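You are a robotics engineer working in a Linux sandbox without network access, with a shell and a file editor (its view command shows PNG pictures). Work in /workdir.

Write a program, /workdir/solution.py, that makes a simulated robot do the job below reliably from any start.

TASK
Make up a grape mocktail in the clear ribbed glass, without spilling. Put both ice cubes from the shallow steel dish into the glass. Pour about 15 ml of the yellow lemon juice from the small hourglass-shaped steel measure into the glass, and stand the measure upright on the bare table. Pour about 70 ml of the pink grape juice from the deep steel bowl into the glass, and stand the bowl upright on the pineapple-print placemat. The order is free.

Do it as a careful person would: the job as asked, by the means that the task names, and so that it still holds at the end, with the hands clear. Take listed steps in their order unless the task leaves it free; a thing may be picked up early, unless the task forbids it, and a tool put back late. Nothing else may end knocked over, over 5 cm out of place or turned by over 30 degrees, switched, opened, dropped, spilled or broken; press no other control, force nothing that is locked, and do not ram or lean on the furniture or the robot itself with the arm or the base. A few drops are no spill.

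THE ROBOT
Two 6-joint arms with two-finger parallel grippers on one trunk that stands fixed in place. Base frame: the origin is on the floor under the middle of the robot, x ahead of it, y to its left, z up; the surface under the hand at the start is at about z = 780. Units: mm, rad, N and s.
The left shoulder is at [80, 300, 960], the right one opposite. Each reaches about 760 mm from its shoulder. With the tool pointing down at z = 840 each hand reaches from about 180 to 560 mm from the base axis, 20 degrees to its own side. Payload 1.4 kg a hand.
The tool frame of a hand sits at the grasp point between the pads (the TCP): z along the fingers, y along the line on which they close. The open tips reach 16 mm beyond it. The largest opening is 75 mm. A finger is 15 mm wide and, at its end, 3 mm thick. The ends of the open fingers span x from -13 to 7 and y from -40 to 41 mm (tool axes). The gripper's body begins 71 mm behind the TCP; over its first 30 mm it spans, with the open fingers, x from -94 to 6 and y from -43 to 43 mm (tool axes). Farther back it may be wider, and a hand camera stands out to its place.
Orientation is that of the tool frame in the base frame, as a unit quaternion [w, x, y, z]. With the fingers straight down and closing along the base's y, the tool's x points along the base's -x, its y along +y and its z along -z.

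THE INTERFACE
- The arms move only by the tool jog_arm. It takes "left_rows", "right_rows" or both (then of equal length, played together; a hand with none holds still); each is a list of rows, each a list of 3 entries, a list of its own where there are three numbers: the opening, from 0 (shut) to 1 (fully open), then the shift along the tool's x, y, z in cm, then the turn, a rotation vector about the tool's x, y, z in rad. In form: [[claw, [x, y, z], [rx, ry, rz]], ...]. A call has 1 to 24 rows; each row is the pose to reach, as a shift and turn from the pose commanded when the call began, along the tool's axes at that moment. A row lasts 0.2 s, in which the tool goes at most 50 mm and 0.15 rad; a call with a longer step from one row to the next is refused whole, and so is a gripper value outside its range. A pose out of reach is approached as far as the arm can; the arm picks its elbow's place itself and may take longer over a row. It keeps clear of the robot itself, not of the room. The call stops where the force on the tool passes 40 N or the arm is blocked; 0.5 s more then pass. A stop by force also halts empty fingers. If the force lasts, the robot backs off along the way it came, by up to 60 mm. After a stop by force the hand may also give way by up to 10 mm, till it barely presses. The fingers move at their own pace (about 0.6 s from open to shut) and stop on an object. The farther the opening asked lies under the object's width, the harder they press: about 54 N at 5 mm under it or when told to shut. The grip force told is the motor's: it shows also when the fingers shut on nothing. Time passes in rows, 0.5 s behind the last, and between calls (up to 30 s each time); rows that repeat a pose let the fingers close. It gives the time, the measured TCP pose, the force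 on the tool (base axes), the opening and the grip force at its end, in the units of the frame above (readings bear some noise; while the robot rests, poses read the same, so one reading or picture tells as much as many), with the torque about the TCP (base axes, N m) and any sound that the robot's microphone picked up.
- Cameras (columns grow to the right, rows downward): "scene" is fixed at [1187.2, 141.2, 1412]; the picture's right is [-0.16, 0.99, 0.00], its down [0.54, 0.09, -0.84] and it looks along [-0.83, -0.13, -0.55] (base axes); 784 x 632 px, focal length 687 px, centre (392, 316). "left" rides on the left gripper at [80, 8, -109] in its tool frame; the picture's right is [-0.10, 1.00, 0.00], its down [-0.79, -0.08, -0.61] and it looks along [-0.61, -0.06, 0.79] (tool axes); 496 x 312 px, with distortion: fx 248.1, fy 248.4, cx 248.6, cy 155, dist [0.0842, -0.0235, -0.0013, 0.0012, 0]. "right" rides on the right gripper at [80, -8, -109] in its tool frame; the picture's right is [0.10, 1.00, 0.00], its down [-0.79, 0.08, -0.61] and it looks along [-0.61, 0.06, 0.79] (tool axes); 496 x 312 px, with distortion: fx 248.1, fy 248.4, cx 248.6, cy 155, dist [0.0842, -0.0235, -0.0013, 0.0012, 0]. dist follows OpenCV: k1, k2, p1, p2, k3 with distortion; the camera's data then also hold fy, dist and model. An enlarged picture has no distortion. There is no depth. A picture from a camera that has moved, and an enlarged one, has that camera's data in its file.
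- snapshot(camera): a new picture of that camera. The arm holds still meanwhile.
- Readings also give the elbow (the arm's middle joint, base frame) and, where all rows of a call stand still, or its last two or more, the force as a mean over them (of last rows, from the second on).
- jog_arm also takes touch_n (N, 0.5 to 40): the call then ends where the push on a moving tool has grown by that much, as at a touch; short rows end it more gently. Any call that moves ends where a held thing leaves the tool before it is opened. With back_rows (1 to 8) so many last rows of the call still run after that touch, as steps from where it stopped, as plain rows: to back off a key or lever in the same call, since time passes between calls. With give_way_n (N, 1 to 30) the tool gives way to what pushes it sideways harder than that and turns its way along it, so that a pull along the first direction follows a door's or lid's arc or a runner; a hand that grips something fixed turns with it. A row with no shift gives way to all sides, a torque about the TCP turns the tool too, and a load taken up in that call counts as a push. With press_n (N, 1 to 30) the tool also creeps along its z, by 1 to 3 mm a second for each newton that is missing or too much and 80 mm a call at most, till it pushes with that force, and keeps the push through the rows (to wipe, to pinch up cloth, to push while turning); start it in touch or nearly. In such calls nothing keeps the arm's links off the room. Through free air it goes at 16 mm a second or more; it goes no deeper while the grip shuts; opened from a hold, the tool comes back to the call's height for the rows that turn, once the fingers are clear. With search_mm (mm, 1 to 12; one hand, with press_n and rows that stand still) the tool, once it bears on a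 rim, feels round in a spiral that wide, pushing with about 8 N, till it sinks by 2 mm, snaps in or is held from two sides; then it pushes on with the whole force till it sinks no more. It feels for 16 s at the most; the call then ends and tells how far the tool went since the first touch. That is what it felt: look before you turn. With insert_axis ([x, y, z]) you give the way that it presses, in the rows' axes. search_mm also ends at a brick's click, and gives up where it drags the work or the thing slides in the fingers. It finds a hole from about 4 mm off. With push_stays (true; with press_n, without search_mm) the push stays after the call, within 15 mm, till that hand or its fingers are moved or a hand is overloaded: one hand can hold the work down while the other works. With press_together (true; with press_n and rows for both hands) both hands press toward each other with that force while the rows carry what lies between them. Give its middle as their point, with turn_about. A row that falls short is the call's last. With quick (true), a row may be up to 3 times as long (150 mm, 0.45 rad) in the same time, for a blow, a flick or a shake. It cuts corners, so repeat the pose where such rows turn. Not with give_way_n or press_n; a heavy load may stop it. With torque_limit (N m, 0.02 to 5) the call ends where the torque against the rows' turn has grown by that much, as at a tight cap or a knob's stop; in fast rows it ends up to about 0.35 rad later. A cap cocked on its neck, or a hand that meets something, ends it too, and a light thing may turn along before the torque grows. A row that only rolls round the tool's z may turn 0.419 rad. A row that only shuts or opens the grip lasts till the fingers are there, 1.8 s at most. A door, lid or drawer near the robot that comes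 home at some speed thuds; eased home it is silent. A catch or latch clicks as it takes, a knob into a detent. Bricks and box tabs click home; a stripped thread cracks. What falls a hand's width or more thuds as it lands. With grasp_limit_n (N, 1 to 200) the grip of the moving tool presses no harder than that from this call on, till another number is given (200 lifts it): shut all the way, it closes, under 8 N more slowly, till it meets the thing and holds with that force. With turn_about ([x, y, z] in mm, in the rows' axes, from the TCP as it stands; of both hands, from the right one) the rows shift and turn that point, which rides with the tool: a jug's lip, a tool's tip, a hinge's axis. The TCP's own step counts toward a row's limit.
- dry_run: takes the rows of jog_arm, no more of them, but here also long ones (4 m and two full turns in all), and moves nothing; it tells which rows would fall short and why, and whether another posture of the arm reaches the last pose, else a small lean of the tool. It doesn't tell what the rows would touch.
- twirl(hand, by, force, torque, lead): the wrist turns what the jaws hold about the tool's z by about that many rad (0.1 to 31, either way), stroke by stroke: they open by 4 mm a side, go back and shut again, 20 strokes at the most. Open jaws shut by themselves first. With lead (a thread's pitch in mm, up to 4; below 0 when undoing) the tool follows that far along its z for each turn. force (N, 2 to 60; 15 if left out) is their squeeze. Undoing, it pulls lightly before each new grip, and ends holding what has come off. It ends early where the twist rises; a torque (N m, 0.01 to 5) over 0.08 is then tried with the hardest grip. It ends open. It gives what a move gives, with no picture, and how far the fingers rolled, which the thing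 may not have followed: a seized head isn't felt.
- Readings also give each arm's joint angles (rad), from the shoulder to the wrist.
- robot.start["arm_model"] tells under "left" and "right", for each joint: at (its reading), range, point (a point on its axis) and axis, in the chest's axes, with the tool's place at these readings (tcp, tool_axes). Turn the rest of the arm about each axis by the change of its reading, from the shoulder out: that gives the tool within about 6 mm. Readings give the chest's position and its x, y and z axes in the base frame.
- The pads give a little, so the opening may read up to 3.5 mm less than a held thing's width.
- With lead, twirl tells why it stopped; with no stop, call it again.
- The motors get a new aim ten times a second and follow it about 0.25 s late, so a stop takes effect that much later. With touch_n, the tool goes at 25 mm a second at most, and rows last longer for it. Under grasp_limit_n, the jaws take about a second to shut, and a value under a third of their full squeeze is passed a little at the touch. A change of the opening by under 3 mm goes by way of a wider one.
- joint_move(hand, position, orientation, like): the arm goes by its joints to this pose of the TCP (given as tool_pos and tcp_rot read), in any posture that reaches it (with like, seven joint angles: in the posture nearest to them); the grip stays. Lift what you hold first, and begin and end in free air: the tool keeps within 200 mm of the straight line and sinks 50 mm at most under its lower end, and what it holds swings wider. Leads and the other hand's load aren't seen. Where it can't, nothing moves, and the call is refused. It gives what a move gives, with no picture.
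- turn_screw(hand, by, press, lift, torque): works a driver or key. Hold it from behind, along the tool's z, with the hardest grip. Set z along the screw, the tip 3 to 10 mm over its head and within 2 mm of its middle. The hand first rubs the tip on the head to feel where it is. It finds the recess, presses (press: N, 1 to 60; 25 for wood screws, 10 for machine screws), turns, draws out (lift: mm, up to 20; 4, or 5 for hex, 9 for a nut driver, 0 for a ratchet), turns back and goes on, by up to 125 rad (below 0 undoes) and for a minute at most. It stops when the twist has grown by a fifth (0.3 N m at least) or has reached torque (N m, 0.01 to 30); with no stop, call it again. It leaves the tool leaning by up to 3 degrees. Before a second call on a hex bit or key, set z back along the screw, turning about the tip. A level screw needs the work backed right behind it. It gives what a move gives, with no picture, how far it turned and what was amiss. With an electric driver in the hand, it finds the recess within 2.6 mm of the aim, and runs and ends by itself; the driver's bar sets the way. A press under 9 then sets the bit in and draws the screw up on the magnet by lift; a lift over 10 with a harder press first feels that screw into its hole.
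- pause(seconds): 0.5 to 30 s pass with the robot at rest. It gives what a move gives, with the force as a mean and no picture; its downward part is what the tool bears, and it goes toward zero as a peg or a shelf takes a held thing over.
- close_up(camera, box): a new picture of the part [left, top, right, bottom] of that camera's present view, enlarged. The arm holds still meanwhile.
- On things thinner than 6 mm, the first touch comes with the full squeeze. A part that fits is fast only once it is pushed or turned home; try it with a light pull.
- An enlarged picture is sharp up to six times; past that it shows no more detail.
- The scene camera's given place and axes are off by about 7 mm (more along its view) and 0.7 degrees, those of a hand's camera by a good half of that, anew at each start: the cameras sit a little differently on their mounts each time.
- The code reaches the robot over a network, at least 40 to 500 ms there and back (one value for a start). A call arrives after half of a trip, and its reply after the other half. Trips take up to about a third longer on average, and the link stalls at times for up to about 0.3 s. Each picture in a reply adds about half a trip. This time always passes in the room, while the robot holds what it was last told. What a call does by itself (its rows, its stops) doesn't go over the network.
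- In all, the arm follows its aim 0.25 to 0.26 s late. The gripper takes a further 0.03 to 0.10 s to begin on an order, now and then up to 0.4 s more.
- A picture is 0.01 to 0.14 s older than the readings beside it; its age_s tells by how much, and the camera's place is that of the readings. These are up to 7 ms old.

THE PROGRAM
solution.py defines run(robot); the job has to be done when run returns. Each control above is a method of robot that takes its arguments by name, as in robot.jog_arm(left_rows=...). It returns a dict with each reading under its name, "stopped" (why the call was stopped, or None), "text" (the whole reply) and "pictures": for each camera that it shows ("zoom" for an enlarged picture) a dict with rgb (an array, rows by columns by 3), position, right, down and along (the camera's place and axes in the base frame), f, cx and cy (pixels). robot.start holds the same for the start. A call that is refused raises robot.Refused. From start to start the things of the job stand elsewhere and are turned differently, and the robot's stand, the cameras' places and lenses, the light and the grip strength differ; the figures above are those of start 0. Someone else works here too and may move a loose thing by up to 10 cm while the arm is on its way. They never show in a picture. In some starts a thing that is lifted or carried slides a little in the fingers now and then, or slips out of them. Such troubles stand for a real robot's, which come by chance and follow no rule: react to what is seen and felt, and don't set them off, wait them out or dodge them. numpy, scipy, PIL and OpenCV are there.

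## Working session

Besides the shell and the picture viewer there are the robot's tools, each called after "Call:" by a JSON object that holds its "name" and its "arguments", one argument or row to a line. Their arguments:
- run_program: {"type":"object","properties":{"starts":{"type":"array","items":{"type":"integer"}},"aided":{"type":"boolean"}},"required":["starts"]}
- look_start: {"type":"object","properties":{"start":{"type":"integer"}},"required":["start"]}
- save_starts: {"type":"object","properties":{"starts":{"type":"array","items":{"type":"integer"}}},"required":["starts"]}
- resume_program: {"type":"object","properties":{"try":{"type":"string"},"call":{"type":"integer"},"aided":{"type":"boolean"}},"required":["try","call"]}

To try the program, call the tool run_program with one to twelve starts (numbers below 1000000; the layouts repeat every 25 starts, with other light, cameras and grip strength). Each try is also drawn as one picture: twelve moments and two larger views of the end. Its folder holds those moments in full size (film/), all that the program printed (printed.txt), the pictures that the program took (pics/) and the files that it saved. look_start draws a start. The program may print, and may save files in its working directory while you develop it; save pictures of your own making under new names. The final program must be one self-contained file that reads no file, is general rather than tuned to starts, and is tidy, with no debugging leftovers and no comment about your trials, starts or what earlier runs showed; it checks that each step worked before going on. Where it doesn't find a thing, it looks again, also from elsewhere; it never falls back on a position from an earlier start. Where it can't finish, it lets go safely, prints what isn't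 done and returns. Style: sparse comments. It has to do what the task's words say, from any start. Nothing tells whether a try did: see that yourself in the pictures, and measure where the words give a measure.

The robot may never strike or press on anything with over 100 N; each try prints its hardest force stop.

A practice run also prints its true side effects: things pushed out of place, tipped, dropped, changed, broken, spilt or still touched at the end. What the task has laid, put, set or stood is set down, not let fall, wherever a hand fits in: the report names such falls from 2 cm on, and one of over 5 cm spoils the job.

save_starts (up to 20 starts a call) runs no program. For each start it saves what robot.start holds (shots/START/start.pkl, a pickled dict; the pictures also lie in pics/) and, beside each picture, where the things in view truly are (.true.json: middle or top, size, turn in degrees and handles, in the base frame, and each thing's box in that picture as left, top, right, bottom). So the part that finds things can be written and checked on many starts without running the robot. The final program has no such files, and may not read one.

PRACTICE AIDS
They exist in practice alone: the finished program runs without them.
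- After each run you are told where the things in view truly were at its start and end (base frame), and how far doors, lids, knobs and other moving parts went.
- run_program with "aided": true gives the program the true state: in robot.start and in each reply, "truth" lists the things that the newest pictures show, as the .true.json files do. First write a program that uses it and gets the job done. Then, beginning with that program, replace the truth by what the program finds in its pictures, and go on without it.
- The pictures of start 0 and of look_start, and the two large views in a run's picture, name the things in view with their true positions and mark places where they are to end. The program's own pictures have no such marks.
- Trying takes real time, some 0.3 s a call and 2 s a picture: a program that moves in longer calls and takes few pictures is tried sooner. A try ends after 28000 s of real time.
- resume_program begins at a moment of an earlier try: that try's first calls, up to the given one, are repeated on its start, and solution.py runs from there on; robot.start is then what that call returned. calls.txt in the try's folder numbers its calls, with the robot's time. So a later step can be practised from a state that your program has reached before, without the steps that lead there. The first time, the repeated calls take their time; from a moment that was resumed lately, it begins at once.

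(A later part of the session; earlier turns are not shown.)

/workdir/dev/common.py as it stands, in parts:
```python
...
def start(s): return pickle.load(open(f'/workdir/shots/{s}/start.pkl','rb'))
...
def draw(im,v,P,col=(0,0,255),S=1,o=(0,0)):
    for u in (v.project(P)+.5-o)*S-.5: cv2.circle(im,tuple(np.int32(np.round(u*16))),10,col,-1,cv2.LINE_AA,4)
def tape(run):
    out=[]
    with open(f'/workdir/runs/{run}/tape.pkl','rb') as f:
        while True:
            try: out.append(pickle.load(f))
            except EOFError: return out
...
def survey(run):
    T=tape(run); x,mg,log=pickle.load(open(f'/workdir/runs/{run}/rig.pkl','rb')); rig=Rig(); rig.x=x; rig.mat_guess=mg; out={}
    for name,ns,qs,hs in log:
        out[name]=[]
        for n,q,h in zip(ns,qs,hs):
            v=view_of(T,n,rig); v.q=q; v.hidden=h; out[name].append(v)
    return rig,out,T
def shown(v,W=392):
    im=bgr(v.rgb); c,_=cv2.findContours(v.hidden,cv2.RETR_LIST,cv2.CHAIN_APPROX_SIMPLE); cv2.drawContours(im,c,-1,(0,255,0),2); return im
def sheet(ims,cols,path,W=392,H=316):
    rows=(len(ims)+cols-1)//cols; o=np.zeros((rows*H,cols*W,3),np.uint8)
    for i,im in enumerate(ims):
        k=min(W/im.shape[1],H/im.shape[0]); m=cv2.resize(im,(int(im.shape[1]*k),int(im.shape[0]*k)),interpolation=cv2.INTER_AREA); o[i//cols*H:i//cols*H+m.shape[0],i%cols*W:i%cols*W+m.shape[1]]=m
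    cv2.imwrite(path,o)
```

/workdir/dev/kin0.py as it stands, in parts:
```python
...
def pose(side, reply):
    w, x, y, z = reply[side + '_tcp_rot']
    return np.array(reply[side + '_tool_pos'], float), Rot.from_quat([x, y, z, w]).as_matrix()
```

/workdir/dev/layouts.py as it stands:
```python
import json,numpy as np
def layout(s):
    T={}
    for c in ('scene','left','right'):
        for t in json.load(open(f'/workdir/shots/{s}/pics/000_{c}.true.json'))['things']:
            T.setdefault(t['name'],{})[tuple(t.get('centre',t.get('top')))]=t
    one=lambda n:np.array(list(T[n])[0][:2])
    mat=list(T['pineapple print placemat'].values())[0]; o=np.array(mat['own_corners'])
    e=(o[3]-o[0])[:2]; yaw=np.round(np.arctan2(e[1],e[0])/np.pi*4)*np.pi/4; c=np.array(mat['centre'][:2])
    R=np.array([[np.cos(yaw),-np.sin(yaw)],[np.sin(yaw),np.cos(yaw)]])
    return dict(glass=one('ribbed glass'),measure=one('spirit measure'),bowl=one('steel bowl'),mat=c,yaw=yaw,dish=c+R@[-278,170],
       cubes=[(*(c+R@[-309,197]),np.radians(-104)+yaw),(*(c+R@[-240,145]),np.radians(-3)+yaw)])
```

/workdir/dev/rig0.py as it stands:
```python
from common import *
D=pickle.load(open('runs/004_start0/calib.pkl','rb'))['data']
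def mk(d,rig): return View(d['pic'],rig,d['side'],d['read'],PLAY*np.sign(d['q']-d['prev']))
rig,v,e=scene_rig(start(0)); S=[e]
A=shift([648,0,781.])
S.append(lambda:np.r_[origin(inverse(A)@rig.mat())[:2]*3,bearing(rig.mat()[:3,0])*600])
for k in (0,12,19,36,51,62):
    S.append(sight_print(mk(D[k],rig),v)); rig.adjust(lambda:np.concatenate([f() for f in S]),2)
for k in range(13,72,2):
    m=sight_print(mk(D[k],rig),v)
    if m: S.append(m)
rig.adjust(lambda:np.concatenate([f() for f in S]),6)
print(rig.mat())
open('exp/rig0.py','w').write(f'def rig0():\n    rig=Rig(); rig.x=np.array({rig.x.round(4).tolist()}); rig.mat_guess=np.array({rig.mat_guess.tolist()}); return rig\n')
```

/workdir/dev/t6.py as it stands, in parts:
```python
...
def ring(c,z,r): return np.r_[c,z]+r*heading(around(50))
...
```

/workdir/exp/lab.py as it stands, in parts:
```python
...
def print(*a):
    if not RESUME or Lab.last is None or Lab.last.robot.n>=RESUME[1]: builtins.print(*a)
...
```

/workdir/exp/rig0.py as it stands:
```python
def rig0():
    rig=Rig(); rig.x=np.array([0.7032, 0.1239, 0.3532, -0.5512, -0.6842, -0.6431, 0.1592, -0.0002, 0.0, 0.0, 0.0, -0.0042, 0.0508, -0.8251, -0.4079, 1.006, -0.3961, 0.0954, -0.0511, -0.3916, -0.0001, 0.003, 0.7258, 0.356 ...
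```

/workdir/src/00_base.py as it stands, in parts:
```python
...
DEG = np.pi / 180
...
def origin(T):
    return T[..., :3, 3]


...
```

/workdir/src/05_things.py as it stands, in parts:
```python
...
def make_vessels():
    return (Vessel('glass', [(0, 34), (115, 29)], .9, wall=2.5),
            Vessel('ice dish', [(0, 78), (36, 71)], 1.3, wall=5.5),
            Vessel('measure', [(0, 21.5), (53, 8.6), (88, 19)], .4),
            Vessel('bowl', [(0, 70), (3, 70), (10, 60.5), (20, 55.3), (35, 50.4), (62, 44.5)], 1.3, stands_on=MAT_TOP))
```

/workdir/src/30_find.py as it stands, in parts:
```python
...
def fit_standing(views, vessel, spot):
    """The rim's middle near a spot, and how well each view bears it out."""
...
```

```bash
cd /workdir && cat build.sh exp/tape.py exp/lab.py exp/e4.py exp/e5.py exp/e7.py; wc -l exp/rig0.py
```

```text
#!/bin/bash
# usage: build.sh exp/eN.py [try call]
cd /workdir; cat src/*.py exp/rig0.py exp/lab.py $1 exp/tape.py > solution.py
if [ -n "$2" ]; then echo "RESUME=('$2',$3)" >> solution.py; else echo "RESUME=()" >> solution.py; fi


# ---- development only: record and replay ----
import pickle as _pk, os as _os
def _pack(r):
    r=dict(r); r['pictures']={k:dict(p,rgb=cv2.imencode('.png',np.asarray(p['rgb'],np.uint8))[1]) for k,p in (r.get('pictures') or {}).items()}; return r
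def _unpack(r):
    r=dict(r); r['pictures']={k:dict(p,rgb=cv2.imdecode(p['rgb'],1)) for k,p in r['pictures'].items()}; return r
def read_tape(path):
    out=[]
    with open(path,'rb') as f:
        while True:
            try: out.append(_pk.load(f))
            except EOFError: return out
class Tape:
    def __init__(s,robot,replay=None,upto=0,record=True):
        s._r=robot; s.Refused=robot.Refused; s._old=read_tape(f'/workdir/runs/{replay}/tape.pkl')[:upto+1] if replay else []
        s._f=open('tape.pkl','wb') if record else None; s.n=0
        s.start=_unpack(s._old[0][2]) if replay else robot.start; s._put('start',{},s.start); s.truth=s.start.get('truth'); s.clock=0
    def _put(s,name,kw,r):
        if s._f: _pk.dump((name,kw,_pack(r) if isinstance(r,dict) else r),s._f); s._f.flush()
    def __getattr__(s,name):
        def call(**kw):
            s.n+=1
            if s.n<len(s._old):
                n0,k0,r=s._old[s.n]
                flat=lambda k:np.array([x for key in sorted(k) if key.endswith('_rows') for row in k[key] for x in (row[0],*row[1],*row[2])])
                if n0!=name or flat(k0).shape!=flat(kw).shape or not np.allclose(flat(k0),flat(kw),atol=2e-3): raise RuntimeError(f'replay differs at call {s.n}: {n0} vs {name}')
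                r=_unpack(r) if isinstance(r,dict) else r
            else:
                try: r=getattr(s._r,name)(**kw)
                except s._r.Refused as e: r=str(e)
            s._put(name,kw,r)
            if isinstance(r,str): raise s.Refused(r)
            s.truth=r.get('truth') or s.truth; s.clock=r.get('clock',s.clock)
            return r
        return call
_run=run
def run(robot):
    _run(Tape(robot,*RESUME))
import pickle,builtins
def print(*a):
    if not RESUME or Lab.last is None or Lab.last.robot.n>=RESUME[1]: builtins.print(*a)
np.set_printoptions(precision=3,suppress=True,linewidth=200)
class Lab:
    last=None
    def __init__(s,robot):
        Lab.last=s
        s.robot=robot; s.rig=rig0(); s.arms={k:Arm(robot,s.rig,k) for k in SIDES}
        s.V=s.glass,s.dish,s.measure,s.bowl=make_vessels()
        for v,p in zip(s.V,((426,-60),(370,170),(368,-212),(728,-50))): v.at=np.r_[p,v.top]
        s.measure.insets=(np.radians([0,18,40]),[-6,19,36]); s.bowl.insets=(np.radians([0,30]),[8,25])
        s.scene=View(robot.snapshot(camera='scene')['pictures']['scene'],s.rig,'scene'); s.log=[]
    def zoom(s,p,r,tag=None):
        u=s.scene.project(p); h=max(r*s.scene.focal[0]/norm(p-origin(s.scene.pose())),53); w=h*784/632
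        rep=s.robot.close_up(camera='scene',box=[int(max(u[0]-w,0)),int(max(u[1]-h,0)),int(min(u[0]+w,784)),int(min(u[1]+h,632))])
        s.keep(rep,'zoom','scene',tag); return View(rep['pictures']['zoom'],s.rig,'scene')
    def snap(s,side,tag=None):
        rep=s.robot.snapshot(camera=side); s.keep(rep,side,side,tag); a=s.arms[side]; return View(rep['pictures'][side],s.rig,side,a.q,a.play)
    def keep(s,rep,key,cam,tag):
        s.log.append(dict(tag=tag,cam=cam,pic=rep['pictures'][key],q={k:(a.q,a.play) for k,a in s.arms.items()},truth=rep.get('truth')))
        print('  ',s.robot.n,tag,[(t['name'],t['centre'],t['yaw'],t['tilt'],t['foot_top_z'])+tuple((k,t[k]) for k in t if k not in('name','centre','yaw','tilt','foot_top_z','size')) for t in rep['truth'] if t['name'] in s.watch])
    def choose(s,side,v,G,way,op,shut,spins,top):
        others=[o for o in s.V if o is not v]
        A=around(72); P=shift(v.at)@turn(UP,A[:,None])@shift(np.array([0*way,45*way,90*way]))@G
        m=merit(Room(s.rig,side,others,None,op),s.rig.joints(side,P)); k=m.argmax(); q0=s.rig.joints(side,P[k,0])
        g,d=combinations(around(24),spins)
        Q=s.rig.joints(side,pour_poses(v,s.glass,g[:,None],d[:,None],np.radians([0,14,35,60,top])[None])@G)
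        m2=merit(Room(s.rig,side,others,None,shut,place(inverse(G),v.skin())),Q,7)-.15*np.nan_to_num(abs(Q[:,0]-q0).max(1))
        j=m2.argmax(); print('plan',m[k],m2[j],A[k]/DEG,g[j]/DEG,d[j]/DEG,q0,Q[j,0],Q[j,-1])
        return A[k],g[j],d[j]
    def pour(s,side,v,G,way,op,shut,spins,tilts,mass,lift=90,rate=.07):
        a=s.arms[side]; rig=s.rig; others=[o for o in s.V if o is not v]
        A,g,d=s.choose(side,v,G,way,op,shut,spins,max(tilts))
        V0=shift(v.at)@turn(UP,A); a.claw=op
        a.follow(route(Room(rig,side,s.V),a.goal,rig.joints(side,V0@shift(lift*way)@G))); a.settle()
        a.line(V0@G); a.settle(); print('miss',origin(a.tool())-origin(V0@G))
        s.zoom(v.at-30*UP,v.radius+50,'pre'); a.grip(0); print('opening',a.opening); s.zoom(v.at-30*UP,v.radius+50,'shut')
        a.load=(mass,place(inverse(G),[0,0,-40]))
        a.line(shift(60*UP)@V0@G); print('lift err',a.q-a.goal,'droop',a.droop(a.goal),a.opening); s.zoom(v.at+30*UP,v.radius+50,'lifted'); s.snap(side,'lifted')
        room=Room(rig,side,others,None,shut,place(inverse(G),v.skin()))
        way_in=upright_route(room,G,shift(60*UP)@V0,pour_poses(v,s.glass,g,d,np.array(0.)))
        a.follow(way_in,CARRY); t0=0
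        for i,t in enumerate(tilts):
            a.follow(rig.joints(side,pour_poses(v,s.glass,g,d,np.linspace(t0,t,20)*DEG)@G),(60,.2 if i==0 else rate)); t0=t
            if i==0: a.settle()
            a.send([a.aim]*5)
            Vn=a.tool()@inverse(G); print('tilt',t,round(lean(Vn)/DEG,1),origin(Vn)-origin(pour_poses(v,s.glass,g,d,np.array(t*DEG))),a.opening)
            s.zoom(s.glass.at-(30 if v is s.measure else 0)*UP,85 if v is s.measure else 125,(v.name,t))
            if i%3==0: s.snap(side,(v.name,t))
        a.follow(rig.joints(side,pour_poses(v,s.glass,g,d,np.linspace(t0,0,20)*DEG)@G),CARRY)
        a.follow(way_in[::-1],CARRY); a.line(V0@G); a.settle(); a.load=(0,np.zeros(3)); a.grip(op); a.line(V0@shift(lift*way)@G)
        s.zoom(s.glass.at-60*UP,60,'after')

    def pick(s,side,v,G,way,op,shut,spins,top,mass,lift=90):
        a=s.arms[side]; rig=s.rig; others=[o for o in s.V if o is not v]
        A,g,d=s.choose(side,v,G,way,op,shut,spins,top)
        V0=shift(v.at)@turn(UP,A); a.claw=op
        a.follow(route(Room(rig,side,s.V),a.goal,rig.joints(side,V0@shift(lift*way)@G)))
        a.line(V0@G); a.settle(); a.grip(0,grasp_limit_n=200); print('opening',a.opening)
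        a.load=(mass,place(inverse(G),[0,0,-40]))
        a.line(shift(60*UP)@V0@G); print('lift err',a.q-a.goal,'droop',a.droop(a.goal),a.opening)
        s.room=Room(rig,side,others,None,shut,place(inverse(G),v.skin()))
        s.V0,s.g,s.d=V0,g,d
        return a
    def held(s,side,v,G,tag):
        a=s.arms[side]; V=a.tool()@inverse(G); views=[s.zoom(origin(V),v.radius+50,tag),s.snap(side,tag)]
        F=fit_held(views,v,a.tool(),G,np.array([4,2,4,.1,.1,.1])); V=a.tool()@inverse(F); N=turn(UP,-bearing(-F[:3,1]))@F
        F=turn(UP,-turn_of(F@inverse(G))[2])@F
        print('HELD centre',place(V,[0,0,-v.height/2]),'tilt',round(lean(V)/DEG,1),'| tcp',origin(N),'wall',round(np.arcsin(N[2,1])/DEG,1),'slant',round(np.arcsin(abs(N[1,2]))/DEG,1),'change',origin(inverse(G)@F),turn_of(inverse(G)@F)/DEG,a.opening)
        return F
    def true(s,name):
        return [t for t in s.robot.truth if t['name']==name][0]
def variant():
    import os
    for i in range(99):
        try: os.mkdir(f'/workdir/exp/lock/{i}'); print('variant',i); return i
        except FileExistsError: pass
def ice(s):
    rig=s.rig; side='left'; a=s.arms[side]; s.watch=['ice cube']
    for x,y,yaw in ((408,145,-3),(339,197,-104)):
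        C=shift([x,y,DISH_FLOOR+CUBE_HEIGHT])@turn(UP,yaw*DEG); Gs,bad=cube_grips()
        P=shift(np.outer([0,20,60],UP))@(C@Gs)[:,None]
        m=merit(Room(rig,side,s.V,None,38,floor=770),rig.joints(side,P),6,0)-bad; j=m.argmax(); print('cube',m[j]); G=Gs[j]; a.claw=38
        a.follow(route(Room(rig,side,s.V,s.arms['right'].q),a.goal,rig.joints(side,P[j,2]))); s.snap(side,'above')
        a.line(P[j,0]); a.settle(); s.snap(side,'at'); a.grip(0,grasp_limit_n=20); print('opening',a.opening)
        a.line(P[j,2]); s.snap(side,'held'); print('opening',a.opening)
        d=around(36); D=shift(np.outer([-4,50],UP))@(shift(s.glass.at)@turn(UP,d)@slanted(20*DEG)@shift([2,0,0]))[:,None]
        Q=rig.joints(side,D); m=merit(Room(rig,side,s.V,s.arms['right'].q,32),Q,6,2)-.1*np.nan_to_num(abs(Q[:,1]-a.goal).max(1)); j=m.argmax(); print('drop',m[j],Room(rig,side,s.V,None,32).gap(Q[j]))
        a.follow(route(Room(rig,side,s.V,s.arms['right'].q,24,[[0,0,25]]),a.goal,Q[j,1]),CARRY); s.snap(side,'over glass')
        a.line(D[j,0]); a.settle(); s.zoom(s.glass.at,70,'in'); a.grip(32); a.line(D[j,1]); s.snap(side,'dropped'); s.zoom(s.glass.at-60*UP,75,'dropped')
    a.follow(route(Room(rig,side,s.V,s.arms['right'].q),a.goal,np.array([0,.3,1.5,1.2,0,0])))
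def pour(s,v,G,way,op,shut,spins,mass,lift,pre,top,pace,hold):
    side='right'; rig=s.rig
    a=s.pick(side,v,G,way,op,shut,spins,top+5,mass,lift); G0=G
    poses=lambda t0,t1:rig.joints(side,pour_poses(v,s.glass,s.g,s.d,np.linspace(t0,t1,30)*DEG)@G)
    way_in=upright_route(s.room,G,shift(60*UP)@s.V0,pour_poses(v,s.glass,s.g,s.d,np.array(0.)))
    a.follow(way_in,CARRY); a.follow(poses(0,pre),(80,.25,2)); a.settle()
    F=s.held(side,v,G,'pre')
    if v is s.bowl: G=F; a.follow(poses(pre,pre),CREEP)
    print('RESUME HERE',s.robot.n)
    a.follow(poses(pre,top),pace); s.zoom(s.glass.at-30*UP,90,'flow'); print('tilt',lean(a.tool()@inverse(G))/DEG)
    a.send([a.aim]*hold); s.zoom(s.glass.at-30*UP,90,'end'); s.snap(side,'end'); print('tilt',lean(a.tool()@inverse(G))/DEG)
    a.follow(poses(top,pre),(150,.5,1)); s.zoom(s.glass.at-30*UP,90,'back'); a.follow(poses(pre,0),CARRY)
    a.follow(way_in[::-1],CARRY); a.line(s.V0@G); a.settle(); s.snap(side,'rest'); a.load=(0,np.zeros(3)); a.grip(op); a.line(s.V0@shift(lift*way)@G)
    s.zoom(s.glass.at-80*UP,110,'after')
def run(robot):
    s=Lab(robot)
    for a in s.arms.values(): a.line(shift(80*UP)@a.tool(),FREE)
    ice(s)
    s.watch=['spirit measure']
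    pour(s,s.measure,*waist_grip(s.measure,-40*DEG),64,20,around(24),.07,90,18,58,(200,.75,0),10)
    s.watch=['steel bowl']
    pour(s,s.bowl,*rim_grip(s.bowl,50*DEG,1,19),30,6,np.radians(np.arange(75,286,15)),.25,60,32,57,(60,.11,1),10)
def ice(s):
    rig=s.rig; side='left'; a=s.arms[side]; s.watch=['ice cube']
    for x,y,yaw in ((408,145,-3),(339,197,-104)):
        C=shift([x,y,DISH_FLOOR+CUBE_HEIGHT])@turn(UP,yaw*DEG); Gs,bad=cube_grips()
        P=shift(np.outer([0,20,60],UP))@(C@Gs)[:,None]
        m=merit(Room(rig,side,s.V,None,38,floor=770),rig.joints(side,P),6,0)-bad; j=m.argmax(); print('cube',m[j]); G=Gs[j]; a.claw=38
        a.follow(route(Room(rig,side,s.V,s.arms['right'].q),a.goal,rig.joints(side,P[j,2]))); s.snap(side,'above')
        a.line(P[j,0]); a.settle(); s.snap(side,'at'); a.grip(0,grasp_limit_n=20); print('opening',a.opening)
        a.line(P[j,2]); s.snap(side,'held'); print('opening',a.opening)
        d=around(36); D=shift(np.outer([-4,50],UP))@(shift(s.glass.at)@turn(UP,d)@slanted(20*DEG)@shift([2,0,0]))[:,None]
        Q=rig.joints(side,D); m=merit(Room(rig,side,s.V,s.arms['right'].q,32),Q,6,2)-.1*np.nan_to_num(abs(Q[:,1]-a.goal).max(1)); j=m.argmax(); print('drop',m[j],Room(rig,side,s.V,None,32).gap(Q[j]))
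        a.follow(route(Room(rig,side,s.V,s.arms['right'].q,24,[[0,0,25]]),a.goal,Q[j,1]),CARRY); s.snap(side,'over glass')
        a.line(D[j,0]); a.settle(); s.zoom(s.glass.at,70,'in'); a.grip(32); a.line(D[j,1]); s.snap(side,'dropped'); s.zoom(s.glass.at-60*UP,75,'dropped')
    a.follow(route(Room(rig,side,s.V,s.arms['right'].q),a.goal,np.array([0,.3,1.5,1.2,0,0])))
def pour(s,v,G,way,op,shut,spins,mass,lift,pre,top,pace,hold):
    side='right'; rig=s.rig
    a=s.pick(side,v,G,way,op,shut,spins,top+5,mass,lift); G0=G
    poses=lambda t0,t1:rig.joints(side,pour_poses(v,s.glass,s.g,s.d,np.linspace(t0,t1,30)*DEG)@G)
    way_in=upright_route(s.room,G,shift(60*UP)@s.V0,pour_poses(v,s.glass,s.g,s.d,np.array(0.)))
    a.follow(way_in,CARRY); a.follow(poses(0,pre),(80,.25,2)); a.settle()
    F=s.held(side,v,G,'pre')
    if v is s.bowl: G=F; a.follow(poses(pre,pre),CREEP)
    print('RESUME HERE',s.robot.n)
    a.follow(poses(pre,top),pace,**(dict(quick=True) if pace[1]>.8 else {})); s.zoom(s.glass.at-30*UP,90,'flow'); print('tilt',lean(a.tool()@inverse(G))/DEG)
    a.send([a.aim]*hold); s.zoom(s.glass.at-30*UP,90,'end'); s.snap(side,'end'); print('tilt',lean(a.tool()@inverse(G))/DEG)
    a.follow(poses(top,pre),(150,.5,1)); s.zoom(s.glass.at-30*UP,90,'back'); a.follow(poses(pre,0),CARRY)
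    if v.name==DUMP:
        s.robot.pause(seconds=1); s.snap(side,'rest'); s.zoom(s.glass.at-90*UP,110,'after')
        a.follow(way_in[::-1],CARRY); g=make_vessels()[0]; g.at=np.array([330,-300,850.] if v is s.measure else [600,-60,870.]); real=s.glass; s.glass=g
        _,gg,d=s.choose(side,v,G,way,op,shut,spins,100)
        a.follow(upright_route(s.room,G,a.rig.tool(side,a.goal)@inverse(G),pour_poses(v,g,gg,d,np.array(0.))),CARRY)
        a.follow(rig.joints(side,pour_poses(v,g,gg,d,np.linspace(0,100,40)*DEG)@G),(150,.6,1)); s.robot.pause(seconds=1.5); s.snap(side,'empty')
        raise Done
    a.follow(way_in[::-1],CARRY); a.line(s.V0@G); a.settle(); s.snap(side,'rest'); a.load=(0,np.zeros(3)); a.grip(op); a.line(s.V0@shift(lift*way)@G)
    s.zoom(s.glass.at-80*UP,110,'after')
class Done(Exception): pass
def run(robot):
    try: go(robot)
    except Done: pass
def go(robot):
    s=Lab(robot)
    for a in s.arms.values(): a.line(shift(80*UP)@a.tool(),FREE)
    ice(s)
    s.watch=['spirit measure']
    pour(s,s.measure,*waist_grip(s.measure,-40*DEG),64,20,around(24),.07,90,18,58,(300,1.3,0),10)
    s.watch=['steel bowl']
    pour(s,s.bowl,*rim_grip(s.bowl,50*DEG,1,19),30,6,np.radians(np.arange(75,286,15)),.25,60,32,57,(60,.11,1),10)
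DUMP='measure'
def run(robot):
    import time
    t0=time.time(); V=glass,dish,measure,bowl=make_vessels(); b=Body(robot,V); b.calibrate(); rig=b.rig
    print('calibrated',robot.n,robot.clock,time.time()-t0,t0)
    b.shoot('scene'); T={t['name']:t for t in robot.start['truth']+robot.truth}
    for v,n in zip(V,('ribbed glass','ice dish','spirit measure','steel bowl')):
        if n in T: v.at=np.r_[T[n]['centre'][:2],v.top]
    log=[]
    for v in (dish,glass,measure,bowl):
        if v.at is None: print('no',v.name); continue
        ring=v.at+v.ring(); frame=v.at+v.ring()*(1+25/v.radius)
        views=[b.shoot('scene',frame)]; ns=[robot.n]
        arm=min(b.arms.values(),key=lambda a:norm(root(a.side)-v.at)); b.park(b.other(arm))
        for i in range(3 if v is dish else 1):
            if b.look_from_elsewhere(arm,ring,views,lowest=(58 if v is dish else 38)*DEG): views.append(b.shoot(arm.side,v.at+v.ring()*1.05 if v is dish else frame)); ns.append(robot.n)
        at,sup=fit_standing(views,v,v.at); print(v.name,at-v.at,np.round(sup,2),ns); log.append((v.name,ns,[w.q for w in views],[w.hidden for w in views]))
    pickle.dump((rig.x,rig.mat_guess,log),open('rig.pkl','wb'))
    print('end',robot.clock,time.time()-t0)
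2 exp/rig0.py
```

```bash
cd /workdir && cat dev/common.py dev/fake.py dev/mont.py; ls runs/014_start15 runs/014_start15/pics | head -60; cat runs/014_start15/printed.txt | head -40
```

```text
import sys,glob,pickle,json,time
sys.path.insert(0,'/workdir/dev')
for _f in sorted(glob.glob('/workdir/src/*.py')): exec(compile(open(_f).read(),_f,'exec'))
from layouts import layout
from mont import mont
np.set_printoptions(precision=2,suppress=True,linewidth=200)
def start(s): return pickle.load(open(f'/workdir/shots/{s}/start.pkl','rb'))
def scene_rig(d):
    rig=Rig(); v=View(d['pictures']['scene'],rig,'scene'); rig.mat_guess=find_mat(v)
    for reach in (20,8,5):
        e=sight_mat_edges(v,reach); rig.adjust(e)
    return rig,v,e
def true_to_est(rig,L): return rig.mat()@inverse(shift([*L['mat'],MAT_TOP])@turn(UP,L['yaw']))
def bgr(a): return np.ascontiguousarray(np.uint8(np.clip(a,0,255))[...,::-1])
exec(open('/workdir/exp/rig0.py').read())
def loadpic(p):
    c=json.load(open(p+'.json')); c['rgb']=cv2.imread(p+'.png')[:,:,::-1].copy(); return c
def side_view(v,c,half,S,z0,z1):
    """picture resampled on the vertical plane through c that faces the camera"""
    d=unit((origin(v.pose())-c)*[1,1,0]); u=np.cross(UP,d)
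    a,z=np.meshgrid(np.arange(-half,half,1/S),np.arange(z1,z0,-1/S))
    return v.flatten(c*[1,1,0]+a[...,None]*u+z[...,None]*UP)[0]
def draw(im,v,P,col=(0,0,255),S=1,o=(0,0)):
    for u in (v.project(P)+.5-o)*S-.5: cv2.circle(im,tuple(np.int32(np.round(u*16))),10,col,-1,cv2.LINE_AA,4)
def tape(run):
    out=[]
    with open(f'/workdir/runs/{run}/tape.pkl','rb') as f:
        while True:
            try: out.append(pickle.load(f))
            except EOFError: return out
def pic_of(entry):
    p=list(entry[2]['pictures'].values())[0]; return dict(p,rgb=cv2.imdecode(p['rgb'],1))
def q_of(T,n,side):
    while side+'_joint angles' not in T[n][2]: n-=1
    j,s=T[n][2][side+'_joint angles'],SIDES[side]; return np.array([-s*j[0],j[1],j[3],j[4],-s*(j[5]-np.pi/2),-s*j[6]])
def view_of(T,n,rig):
    cam=T[n][1]['camera']; return View(pic_of(T[n]),rig,cam,None if cam=='scene' else q_of(T,n,cam))
def survey(run):
    T=tape(run); x,mg,log=pickle.load(open(f'/workdir/runs/{run}/rig.pkl','rb')); rig=Rig(); rig.x=x; rig.mat_guess=mg; out={}
    for name,ns,qs,hs in log:
        out[name]=[]
        for n,q,h in zip(ns,qs,hs):
            v=view_of(T,n,rig); v.q=q; v.hidden=h; out[name].append(v)
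    return rig,out,T
def shown(v,W=392):
    im=bgr(v.rgb); c,_=cv2.findContours(v.hidden,cv2.RETR_LIST,cv2.CHAIN_APPROX_SIMPLE); cv2.drawContours(im,c,-1,(0,255,0),2); return im
def sheet(ims,cols,path,W=392,H=316):
    rows=(len(ims)+cols-1)//cols; o=np.zeros((rows*H,cols*W,3),np.uint8)
    for i,im in enumerate(ims):
        k=min(W/im.shape[1],H/im.shape[0]); m=cv2.resize(im,(int(im.shape[1]*k),int(im.shape[0]*k)),interpolation=cv2.INTER_AREA); o[i//cols*H:i//cols*H+m.shape[0],i%cols*W:i%cols*W+m.shape[1]]=m
    cv2.imwrite(path,o)
"""dry check of an experiment with an ideal fake robot"""
import sys,runpy,pickle,os,numpy as np
os.makedirs('/tmp/fake',exist_ok=True); os.chdir('/tmp/fake')
g={}; exec(compile(open('/workdir/solution.py').read(),'solution.py','exec'),g)
class R:
    class Refused(Exception): pass
    def __init__(s):
        s.start=pickle.load(open('/workdir/shots/0/start.pkl','rb')); s.state={k:v for k,v in s.start.items() if k!='pictures'}; s.t=0
        s.state['truth']=s.start['truth']=[dict(name=n,centre=c,yaw=y,tilt=0,foot_top_z=0) for n,c,y in (('steel bowl',[728,-50,812],0),('spirit measure',[368,-212,824],0),('ice cube',[339,197,792],-104),('ice cube',[408,145,792],-3))]
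        s.T={k:g['chain'](k,g['Arm'](s,None,k).q)[0] for k in ('left','right')}
    def jog_arm(s,**kw):
        for k,sg in g['SIDES'].items():
            if k+'_rows' in kw:
                c,p,r=kw[k+'_rows'][-1]; s.T[k]=s.T[k]@g['small_move'](np.r_[np.array(p)*10,r]); q=g['solve'](k,s.T[k]); n=len(kw[k+'_rows'])
                s.state[k+'_joint angles']=[-sg*q[0],q[1],0,q[2],q[3],np.pi/2-sg*q[4],-sg*q[5]]; s.state[k+'_opening']=c*75
        s.t+=.5+.2*n; s.state['clock']=s.t
        return dict(s.state,stopped=None)
    def pause(s,seconds): s.t+=seconds; return dict(s.state,stopped=None)
    def snapshot(s,camera): return dict(truth=s.state['truth'],pictures={camera:s.start['pictures'][camera]})
    def close_up(s,camera,box): return dict(truth=s.state['truth'],pictures={'zoom':s.start['pictures'][camera]})
r=R(); g['_run'](g['Tape'](r,record=False)); print('sim time',r.t)
import cv2,numpy as np,sys
def mont(ims,cols,out,scale=1.0):
    ims=[cv2.imread(i) if isinstance(i,str) else i for i in ims]
    h=max(i.shape[0] for i in ims); w=max(i.shape[1] for i in ims)
    rows=(len(ims)+cols-1)//cols
    M=np.zeros((rows*h,cols*w,3),np.uint8)
    for k,i in enumerate(ims):
        M[k//cols*h:k//cols*h+i.shape[0],k%cols*w:k%cols*w+i.shape[1]]=i
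    if scale!=1: M=cv2.resize(M,None,fx=scale,fy=scale,interpolation=cv2.INTER_AREA if scale<1 else cv2.INTER_CUBIC)
    cv2.imwrite(out,M)
if __name__=='__main__':
    mont(sys.argv[4:],int(sys.argv[2]),sys.argv[1],float(sys.argv[3]))
runs/014_start15:
calls.txt
film
film.png
pics
printed.txt
rig.pkl
solution.py
tape.pkl

runs/014_start15/pics:
000_left.json
000_left.png
000_right.json
000_right.png
000_scene.json
000_scene.png
006_scene.json
006_scene.png
007_zoom.json
007_zoom.png
010_left.json
010_left.png
014_left.json
014_left.png
017_left.json
017_left.png
019_left.json
019_left.png
022_left.json
022_left.png
026_right.json
026_right.png
030_right.json
030_right.png
033_right.json
033_right.png
036_right.json
036_right.png
038_right.json
038_right.png
041_scene.json
041_scene.png
042_zoom.json
042_zoom.png
045_zoom.json
045_zoom.png
048_zoom.json
048_zoom.png
051_zoom.json
051_zoom.png
052_zoom.json
052_zoom.png
054_zoom.json
054_zoom.png
055_zoom.json
055_zoom.png
061_zoom.json
061_zoom.png
062_zoom.json
calibrated 30 75.8 87.5357768535614 1797983086.781188
ice dish [-0.814  2.488  0.   ] [0.82 0.76 0.52 0.46] [32, 35, 37, 39]
glass [-1.315  1.732  0.   ] [0.72 0.7 ] [40, 42]
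measure [-2.112  2.266  0.   ] [0.89 0.1 ] [43, 47]
bowl [-1.318  2.362  0.   ] [0.92 0.26] [48, 50]
end 105.2 122.2513542175293
```

View /workdir/start0/pics/000_scene.png

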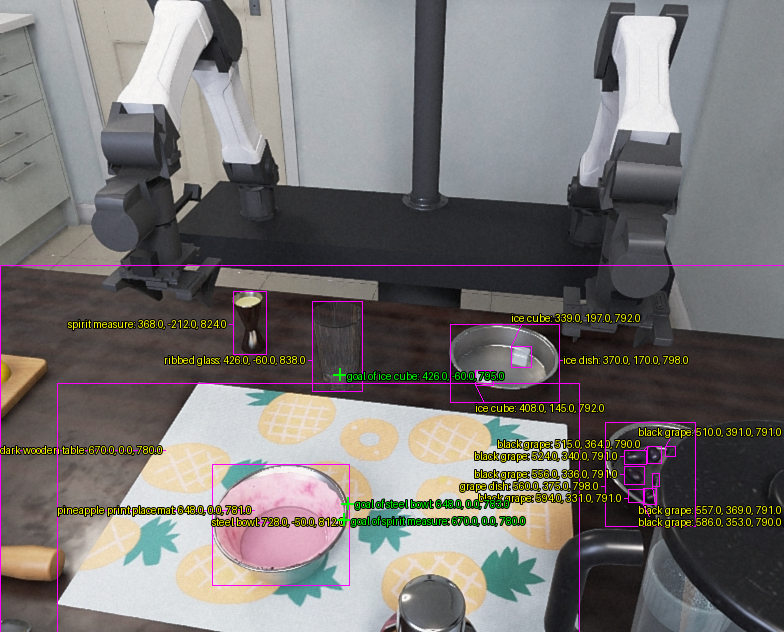

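```bash
cd /workdir && cat dev/layouts.py; python3 - <<'E'
import sys; sys.path.insert(0,'dev')
from common import *
for s in range(25):
    L=layout(s); print(s,{k:(np.round(v).tolist() if k!='yaw' else round(v/DEG)) for k,v in L.items()})
E
cat shots/0/pics/*scene.true.json | head -c 3000
```

```text
import json,numpy as np
def layout(s):
    T={}
    for c in ('scene','left','right'):
        for t in json.load(open(f'/workdir/shots/{s}/pics/000_{c}.true.json'))['things']:
            T.setdefault(t['name'],{})[tuple(t.get('centre',t.get('top')))]=t
    one=lambda n:np.array(list(T[n])[0][:2])
    mat=list(T['pineapple print placemat'].values())[0]; o=np.array(mat['own_corners'])
    e=(o[3]-o[0])[:2]; yaw=np.round(np.arctan2(e[1],e[0])/np.pi*4)*np.pi/4; c=np.array(mat['centre'][:2])
    R=np.array([[np.cos(yaw),-np.sin(yaw)],[np.sin(yaw),np.cos(yaw)]])
    return dict(glass=one('ribbed glass'),measure=one('spirit measure'),bowl=one('steel bowl'),mat=c,yaw=yaw,dish=c+R@[-278,170],
       cubes=[(*(c+R@[-309,197]),np.radians(-104)+yaw),(*(c+R@[-240,145]),np.radians(-3)+yaw)])
0 {'glass': [426.0, -60.0], 'measure': [368.0, -212.0], 'bowl': [728.0, -50.0], 'mat': [648.0, 0.0], 'yaw': 0, 'dish': [370.0, 170.0], 'cubes': [[339.0, 197.0, -2.0], [408.0, 145.0, -0.0]]}
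1 {'glass': [425.0, -120.0], 'measure': [407.0, -205.0], 'bowl': [780.0, -54.0], 'mat': [698.0, -50.0], 'yaw': 0, 'dish': [420.0, 120.0], 'cubes': [[389.0, 147.0, -2.0], [458.0, 95.0, -0.0]]}
2 {'glass': [395.0, -97.0], 'measure': [375.0, -303.0], 'bowl': [736.0, -25.0], 'mat': [698.0, -50.0], 'yaw': 0, 'dish': [420.0, 120.0], 'cubes': [[389.0, 147.0, -2.0], [458.0, 95.0, -0.0]]}
3 {'glass': [398.0, -130.0], 'measure': [305.0, -247.0], 'bowl': [741.0, -158.0], 'mat': [648.0, -100.0], 'yaw': 0, 'dish': [370.0, 70.0], 'cubes': [[339.0, 97.0, -2.0], [408.0, 45.0, -0.0]]}
4 {'glass': [428.0, 83.0], 'measure': [303.0, -164.0], 'bowl': [635.0, 159.0], 'mat': [698.0, 50.0], 'yaw': 0, 'dish': [420.0, 220.0], 'cubes': [[389.0, 247.0, -2.0], [458.0, 195.0, -0.0]]}
5 {'glass': [358.0, 170.0], 'measure': [308.0, -100.0], 'bowl': [736.0, 15.0], 'mat': [698.0, 150.0], 'yaw': 0, 'dish': [420.0, 320.0], 'cubes': [[389.0, 347.0, -2.0], [458.0, 295.0, -0.0]]}
6 {'glass': [315.0, 188.0], 'measure': [239.0, -37.0], 'bowl': [684.0, 158.0], 'mat': [648.0, 200.0], 'yaw': 0, 'dish': [370.0, 370.0], 'cubes': [[339.0, 397.0, -2.0], [408.0, 345.0, -0.0]]}
7 {'glass': [409.0, -108.0], 'measure': [485.0, -209.0], 'bowl': [654.0, -70.0], 'mat': [698.0, -50.0], 'yaw': 0, 'dish': [420.0, 120.0], 'cubes': [[389.0, 147.0, -2.0], [458.0, 95.0, -0.0]]}
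8 {'glass': [396.0, -190.0], 'measure': [414.0, -367.0], 'bowl': [650.0, 79.0], 'mat': [648.0, -50.0], 'yaw': 0, 'dish': [370.0, 120.0], 'cubes': [[339.0, 147.0, -2.0], [408.0, 95.0, -0.0]]}
9 {'glass': [388.0, -141.0], 'measure': [516.0, -348.0], 'bowl': [647.0, 38.0], 'mat': [698.0, -50.0], 'yaw': 0, 'dish': [420.0, 120.0], 'cubes': [[389.0, 147.0, -2.0], [458.0, 95.0, -0.0]]}
10 {'glass': [374.0, -122.0], 'measure': [379.0, -274.0], 'bowl': [728.0, -177.0], 'mat': [698.0, -50.0], 'yaw': 0, 'dish': [420.0, 120.0], 'cubes': [[389.0, 147.0, -2.0], [458.0, 95.0, -0.0]]}
11 {'glass': [401.0, -112.0], 'measure': [419.0, -298.0], 'bowl': [765.0, 78.0], 'mat': [648.0, 0.0], 'yaw': 0, 'dish': [370.0, 170.0], 'cubes': [[339.0, 197.0, -2.0], [408.0, 145.0, -0.0]]}
12 {'glass': [400.0, -41.0], 'measure': [479.0, -172.0], 'bowl': [684.0, -154.0], 'mat': [698.0, -50.0], 'yaw': 0, 'dish': [420.0, 120.0], 'cubes': [[389.0, 147.0, -2.0], [458.0, 95.0, -0.0]]}
13 {'glass': [514.0, 117.0], 'measure': [443.0, -35.0], 'bowl': [631.0, -123.0], 'mat': [741.0, -105.0], 'yaw': -45, 'dish': [665.0, 212.0], 'cubes': [[662.0, 253.0, -3.0], [674.0, 167.0, -1.0]]}
14 {'glass': [366.0, -195.0], 'measure': [424.0, -412.0], 'bowl': [694.0, -16.0], 'mat': [698.0, -150.0], 'yaw': 0, 'dish': [420.0, 20.0], 'cubes': [[389.0, 47.0, -2.0], [458.0, -5.0, -0.0]]}
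15 {'glass': [410.0, 61.0], 'measure': [328.0, -111.0], 'bowl': [622.0, -80.0], 'mat': [698.0, 50.0], 'yaw': 0, 'dish': [420.0, 220.0], 'cubes': [[389.0, 247.0, -2.0], [458.0, 195.0, -0.0]]}
16 {'glass': [206.0, -234.0], 'measure': [16.0, -500.0], 'bowl': [595.0, -421.0], 'mat': [458.0, -458.0], 'yaw': -45, 'dish': [382.0, -141.0], 'cubes': [[379.0, -100.0, -3.0], [391.0, -186.0, -1.0]]}
17 {'glass': [404.0, -105.0], 'measure': [307.0, -169.0], 'bowl': [719.0, -81.0], 'mat': [648.0, -100.0], 'yaw': 0, 'dish': [370.0, 70.0], 'cubes': [[339.0, 97.0, -2.0], [408.0, 45.0, -0.0]]}
18 {'glass': [473.0, 36.0], 'measure': [373.0, -180.0], 'bowl': [753.0, -28.0], 'mat': [748.0, 0.0], 'yaw': 0, 'dish': [470.0, 170.0], 'cubes': [[439.0, 197.0, -2.0], [508.0, 145.0, -0.0]]}
19 {'glass': [355.0, -119.0], 'measure': [424.0, -267.0], 'bowl': [745.0, -102.0], 'mat': [698.0, -150.0], 'yaw': 0, 'dish': [420.0, 20.0], 'cubes': [[389.0, 47.0, -2.0], [458.0, -5.0, -0.0]]}
20 {'glass': [360.0, -141.0], 'measure': [453.0, -385.0], 'bowl': [710.0, -87.0], 'mat': [698.0, -50.0], 'yaw': 0, 'dish': [420.0, 120.0], 'cubes': [[389.0, 147.0, -2.0], [458.0, 95.0, -0.0]]}
21 {'glass': [336.0, -155.0], 'measure': [442.0, -242.0], 'bowl': [674.0, -209.0], 'mat': [698.0, -150.0], 'yaw': 0, 'dish': [420.0, 20.0], 'cubes': [[389.0, 47.0, -2.0], [458.0, -5.0, -0.0]]}
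22 {'glass': [381.0, 140.0], 'measure': [347.0, -129.0], 'bowl': [782.0, 163.0], 'mat': [698.0, 150.0], 'yaw': 0, 'dish': [420.0, 320.0], 'cubes': [[389.0, 347.0, -2.0], [458.0, 295.0, -0.0]]}
23 {'glass': [414.0, 59.0], 'measure': [490.0, -173.0], 'bowl': [647.0, 47.0], 'mat': [748.0, 100.0], 'yaw': 0, 'dish': [470.0, 270.0], 'cubes': [[439.0, 297.0, -2.0], [508.0, 245.0, -0.0]]}
24 {'glass': [388.0, -106.0], 'measure': [397.0, -240.0], 'bowl': [692.0, 84.0], 'mat': [698.0, -50.0], 'yaw': 0, 'dish': [420.0, 120.0], 'cubes': [[389.0, 147.0, -2.0], [458.0, 95.0, -0.0]]}
{"time_s": 0.0, "things": [{"name": "ice cube", "centre": [339.0, 197.0, 792.0], "size": [24.0, 24.0, 21.0], "yaw": -104.0, "tilt": 0, "foot_top_z": [782.0, 803.0], "box": [511, 346, 531, 367]}, {"name": "ribbed glass", "centre": [426.0, -60.0, 838.0], "size": [68.0, 68.0, 115.0], "yaw": -100.0, "tilt": 0, "foot_top_z": [780.0, 895.0], "box": [312, 301, 362, 391]}, {"name": "ice cube", "centre": [408.0, 145.0, 792.0], "size": [24.0, 24.0, 21.0], "yaw": -3.0, "tilt": 0, "foot_top_z": [782.0, 803.0], "box": [475, 370, 493, 385]}, {"name": "spirit measure", "centre": [368.0, -212.0, 824.0], "size": [44.0, 42.0, 88.0], "yaw": -96.0, "tilt": 0, "foot_top_z": [780.0, 868.0], "box": [233, 291, 266, 354]}, {"name": "dark wooden table", "top": [670.0, 0.0, 780.0], "size": [1560.0, 900.0], "yaw": -90.0, "box": [0, 265, 784, 632]}, {"name": "steel bowl", "centre": [728.0, -50.0, 812.0], "size": [140.0, 140.0, 62.0], "yaw": 82.0, "tilt": 0, "foot_top_z": [781.0, 843.0], "box": [212, 464, 349, 585]}, {"name": "pineapple print placemat", "centre": [648.0, 0.0, 781.0], "corners": [[828.0, -260.0, 781.0], [828.0, 260.0, 781.0], [468.0, 260.0, 781.0], [468.0, -260.0, 781.0]], "top_z": 781.0, "own_corners": [[468.0, 260.0,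 781.0], [468.0, -260.0, 781.0], [828.0, -260.0, 781.0], [828.0, 260.0, 781.0]], "lies_open": 1.0, "box": [57, 383, 579, 632]}, {"name": "ice dish", "centre": [370.0, 170.0, 798.0], "size": [156.0, 154.0, 36.0], "yaw": -90.0, "tilt": 0, "foot_top_z": [780.0, 816.0], "box": [450, 324, 559, 402]}, {"name": "black grape", "centre": [524.0, 340.0, 791.0], "size": [26.0, 18.0, 17.0], "yaw": -83.0, "tilt": 0, "foot_top_z": [782.0, 799.0], "box": [624, 450, 646, 464]}, {"name": "black grape", "centre": [515.0, 364.0, 790.0], "size": [23.0, 17.0, 16.0], "yaw": -174.0, "tilt": 0, "foot_top_z": [782.0, 798.0], "box": [647, 446, 661, 463]}, {"name": "black grape", "centre": [510.0, 391.0, 791.0], "size": [24.0, 19.0, 18.0], "yaw": 67.0, "tilt": 0, "foot_top_z": [782.0, 800.0], "box": [665, 446, 675, 456]}, {"name": "black grape", "centre": [556.0, 336.0, 791.0], "size": [25.0, 18.0, 17.0], "yaw": 39.0, "tilt": 0, "foot_top_z": [782.0, 799.0], "box": [624, 466, 644, 484]}, {"name": "black grape", "centre": [557.0, 369.0, 791.0], "size": [27.0, 18.0, 17.0], "yaw": 119.0, "tilt": 0, "foot_top_z": [782.0, 799.0], "box": [652, 473, 659, 486]}, {"name": "grape dish", "centre": [560.0, 375.0, 798.0], "size": [156.0, 154.0, 36.0], "yaw": -90.0, "tilt": 0, "foot_top_z": [780.0, 816.0], "box": [605, 422, 695, 526]}, {"name": "black grape", "centre": [586.0, 353.0, 790.0], "size": [24.0, 17.0, 17.0], "yaw": -62.0, "tilt": 0, "foot_top_z": [782.0, 799.0], "box": [643, 488, 656, 504]}, {"name": "black grape", "centre": [594.0, 331.0, 791.0], "size": [24.0, 18.0, 17.0], "yaw": -145.0, "tilt": 0, "foot_top_z": [782.0, 799.0], "box": [628, 489, 644, 502]}]}
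```

```bash
cd /workdir && cat >> dev/common.py <<'E'
class Replay:
    """feeds a tape's replies whatever is asked"""
    class Refused(Exception): pass
    def __init__(s,run):
        s.T=tape(run); s.n=0; s.start=s.un(s.T[0][2]); s.truth=s.start.get('truth'); s.clock=0
    def un(s,r): return dict(r,pictures={k:dict(p,rgb=cv2.imdecode(p['rgb'],1)) for k,p in r['pictures'].items()})
    def __getattr__(s,name):
        def call(**kw):
            s.n+=1
            if s.n>=len(s.T): raise EOFError
            assert s.T[s.n][0]==name,(s.n,s.T[s.n][0],name)
            if isinstance(s.T[s.n][2],str): raise s.Refused(s.T[s.n][2])
            r=s.un(s.T[s.n][2]); s.truth=r.get('truth') or s.truth; s.clock=r.get('clock',s.clock); return r
        return call
E
cat > dev/t14.py <<'E'
from common import *
ims=[]
for run in ('014_start15',):
    rig,out,T=survey(run); V={v.name:v for v in make_vessels()}
    for k in rig.part: print(k,rig.x[rig.part[k]])
    for name in ('measure','bowl'):
        v=V[name]; L=layout(int(run.split('start')[1])); at,s=fit_standing(out[name][:1],v,np.r_[L[name],v.top])
        at2,s2=fit_standing(out[name][1:],v,at); print(name,at,at2-at,s,s2,out[name][1].q,origin(out[name][1].pose()))
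        for w in out[name]:
            im=shown(w); draw(im,w,at+v.ring()); ims.append(im)
sheet(ims,2,'view/a.png',500,400)
E
python3 dev/t14.py
```

```text
scene [-1.16  1.09  0.21 -0.19 -0.77  0.7 ]
mat [-0.38  0.03  0.    0.    0.   -0.02]
trunk [ 0.24 -0.27  0.93]
leftfoot [-0.58  0.04  0.82 -1.15  0.24 -0.13]
leftzero [-0.84 -0.03  0.23 -0.69 -0.78 -0.09]
leftsag [ 0.    0.05 -0.02  0.27  0.43  0.  ]
leftmount [ 0.44  0.57 -0.66 -0.05 -0.37 -0.37]
rightfoot [ 1.29 -0.09 -3.4   0.07 -0.27 -0.08]
rightzero [-0.55  1.41 -4.66  3.92 -0.1   0.19]
rightsag [ 0.    0.27 -1.41  4.86  0.36  0.  ]
rightmount [-0.2   0.29  0.43  0.04 -0.24  0.14]
measure [ 325.89 -108.73  868.  ] [7.23 7.1  0.  ] [np.float64(0.8882319174723065)] [np.float64(0.532168332161446)] [-0.08 -0.84  2.31  1.12 -0.5   0.61] [  83.81 -219.79 1096.27]
bowl [620.81 -77.65 843.  ] [-1.03 -3.99  0.  ] [np.float64(0.9246684048592874)] [np.float64(0.5569230143150015)] [0.73 0.43 1.12 0.95 0.54 1.91] [ 393.01   87.66 1135.9 ]
```

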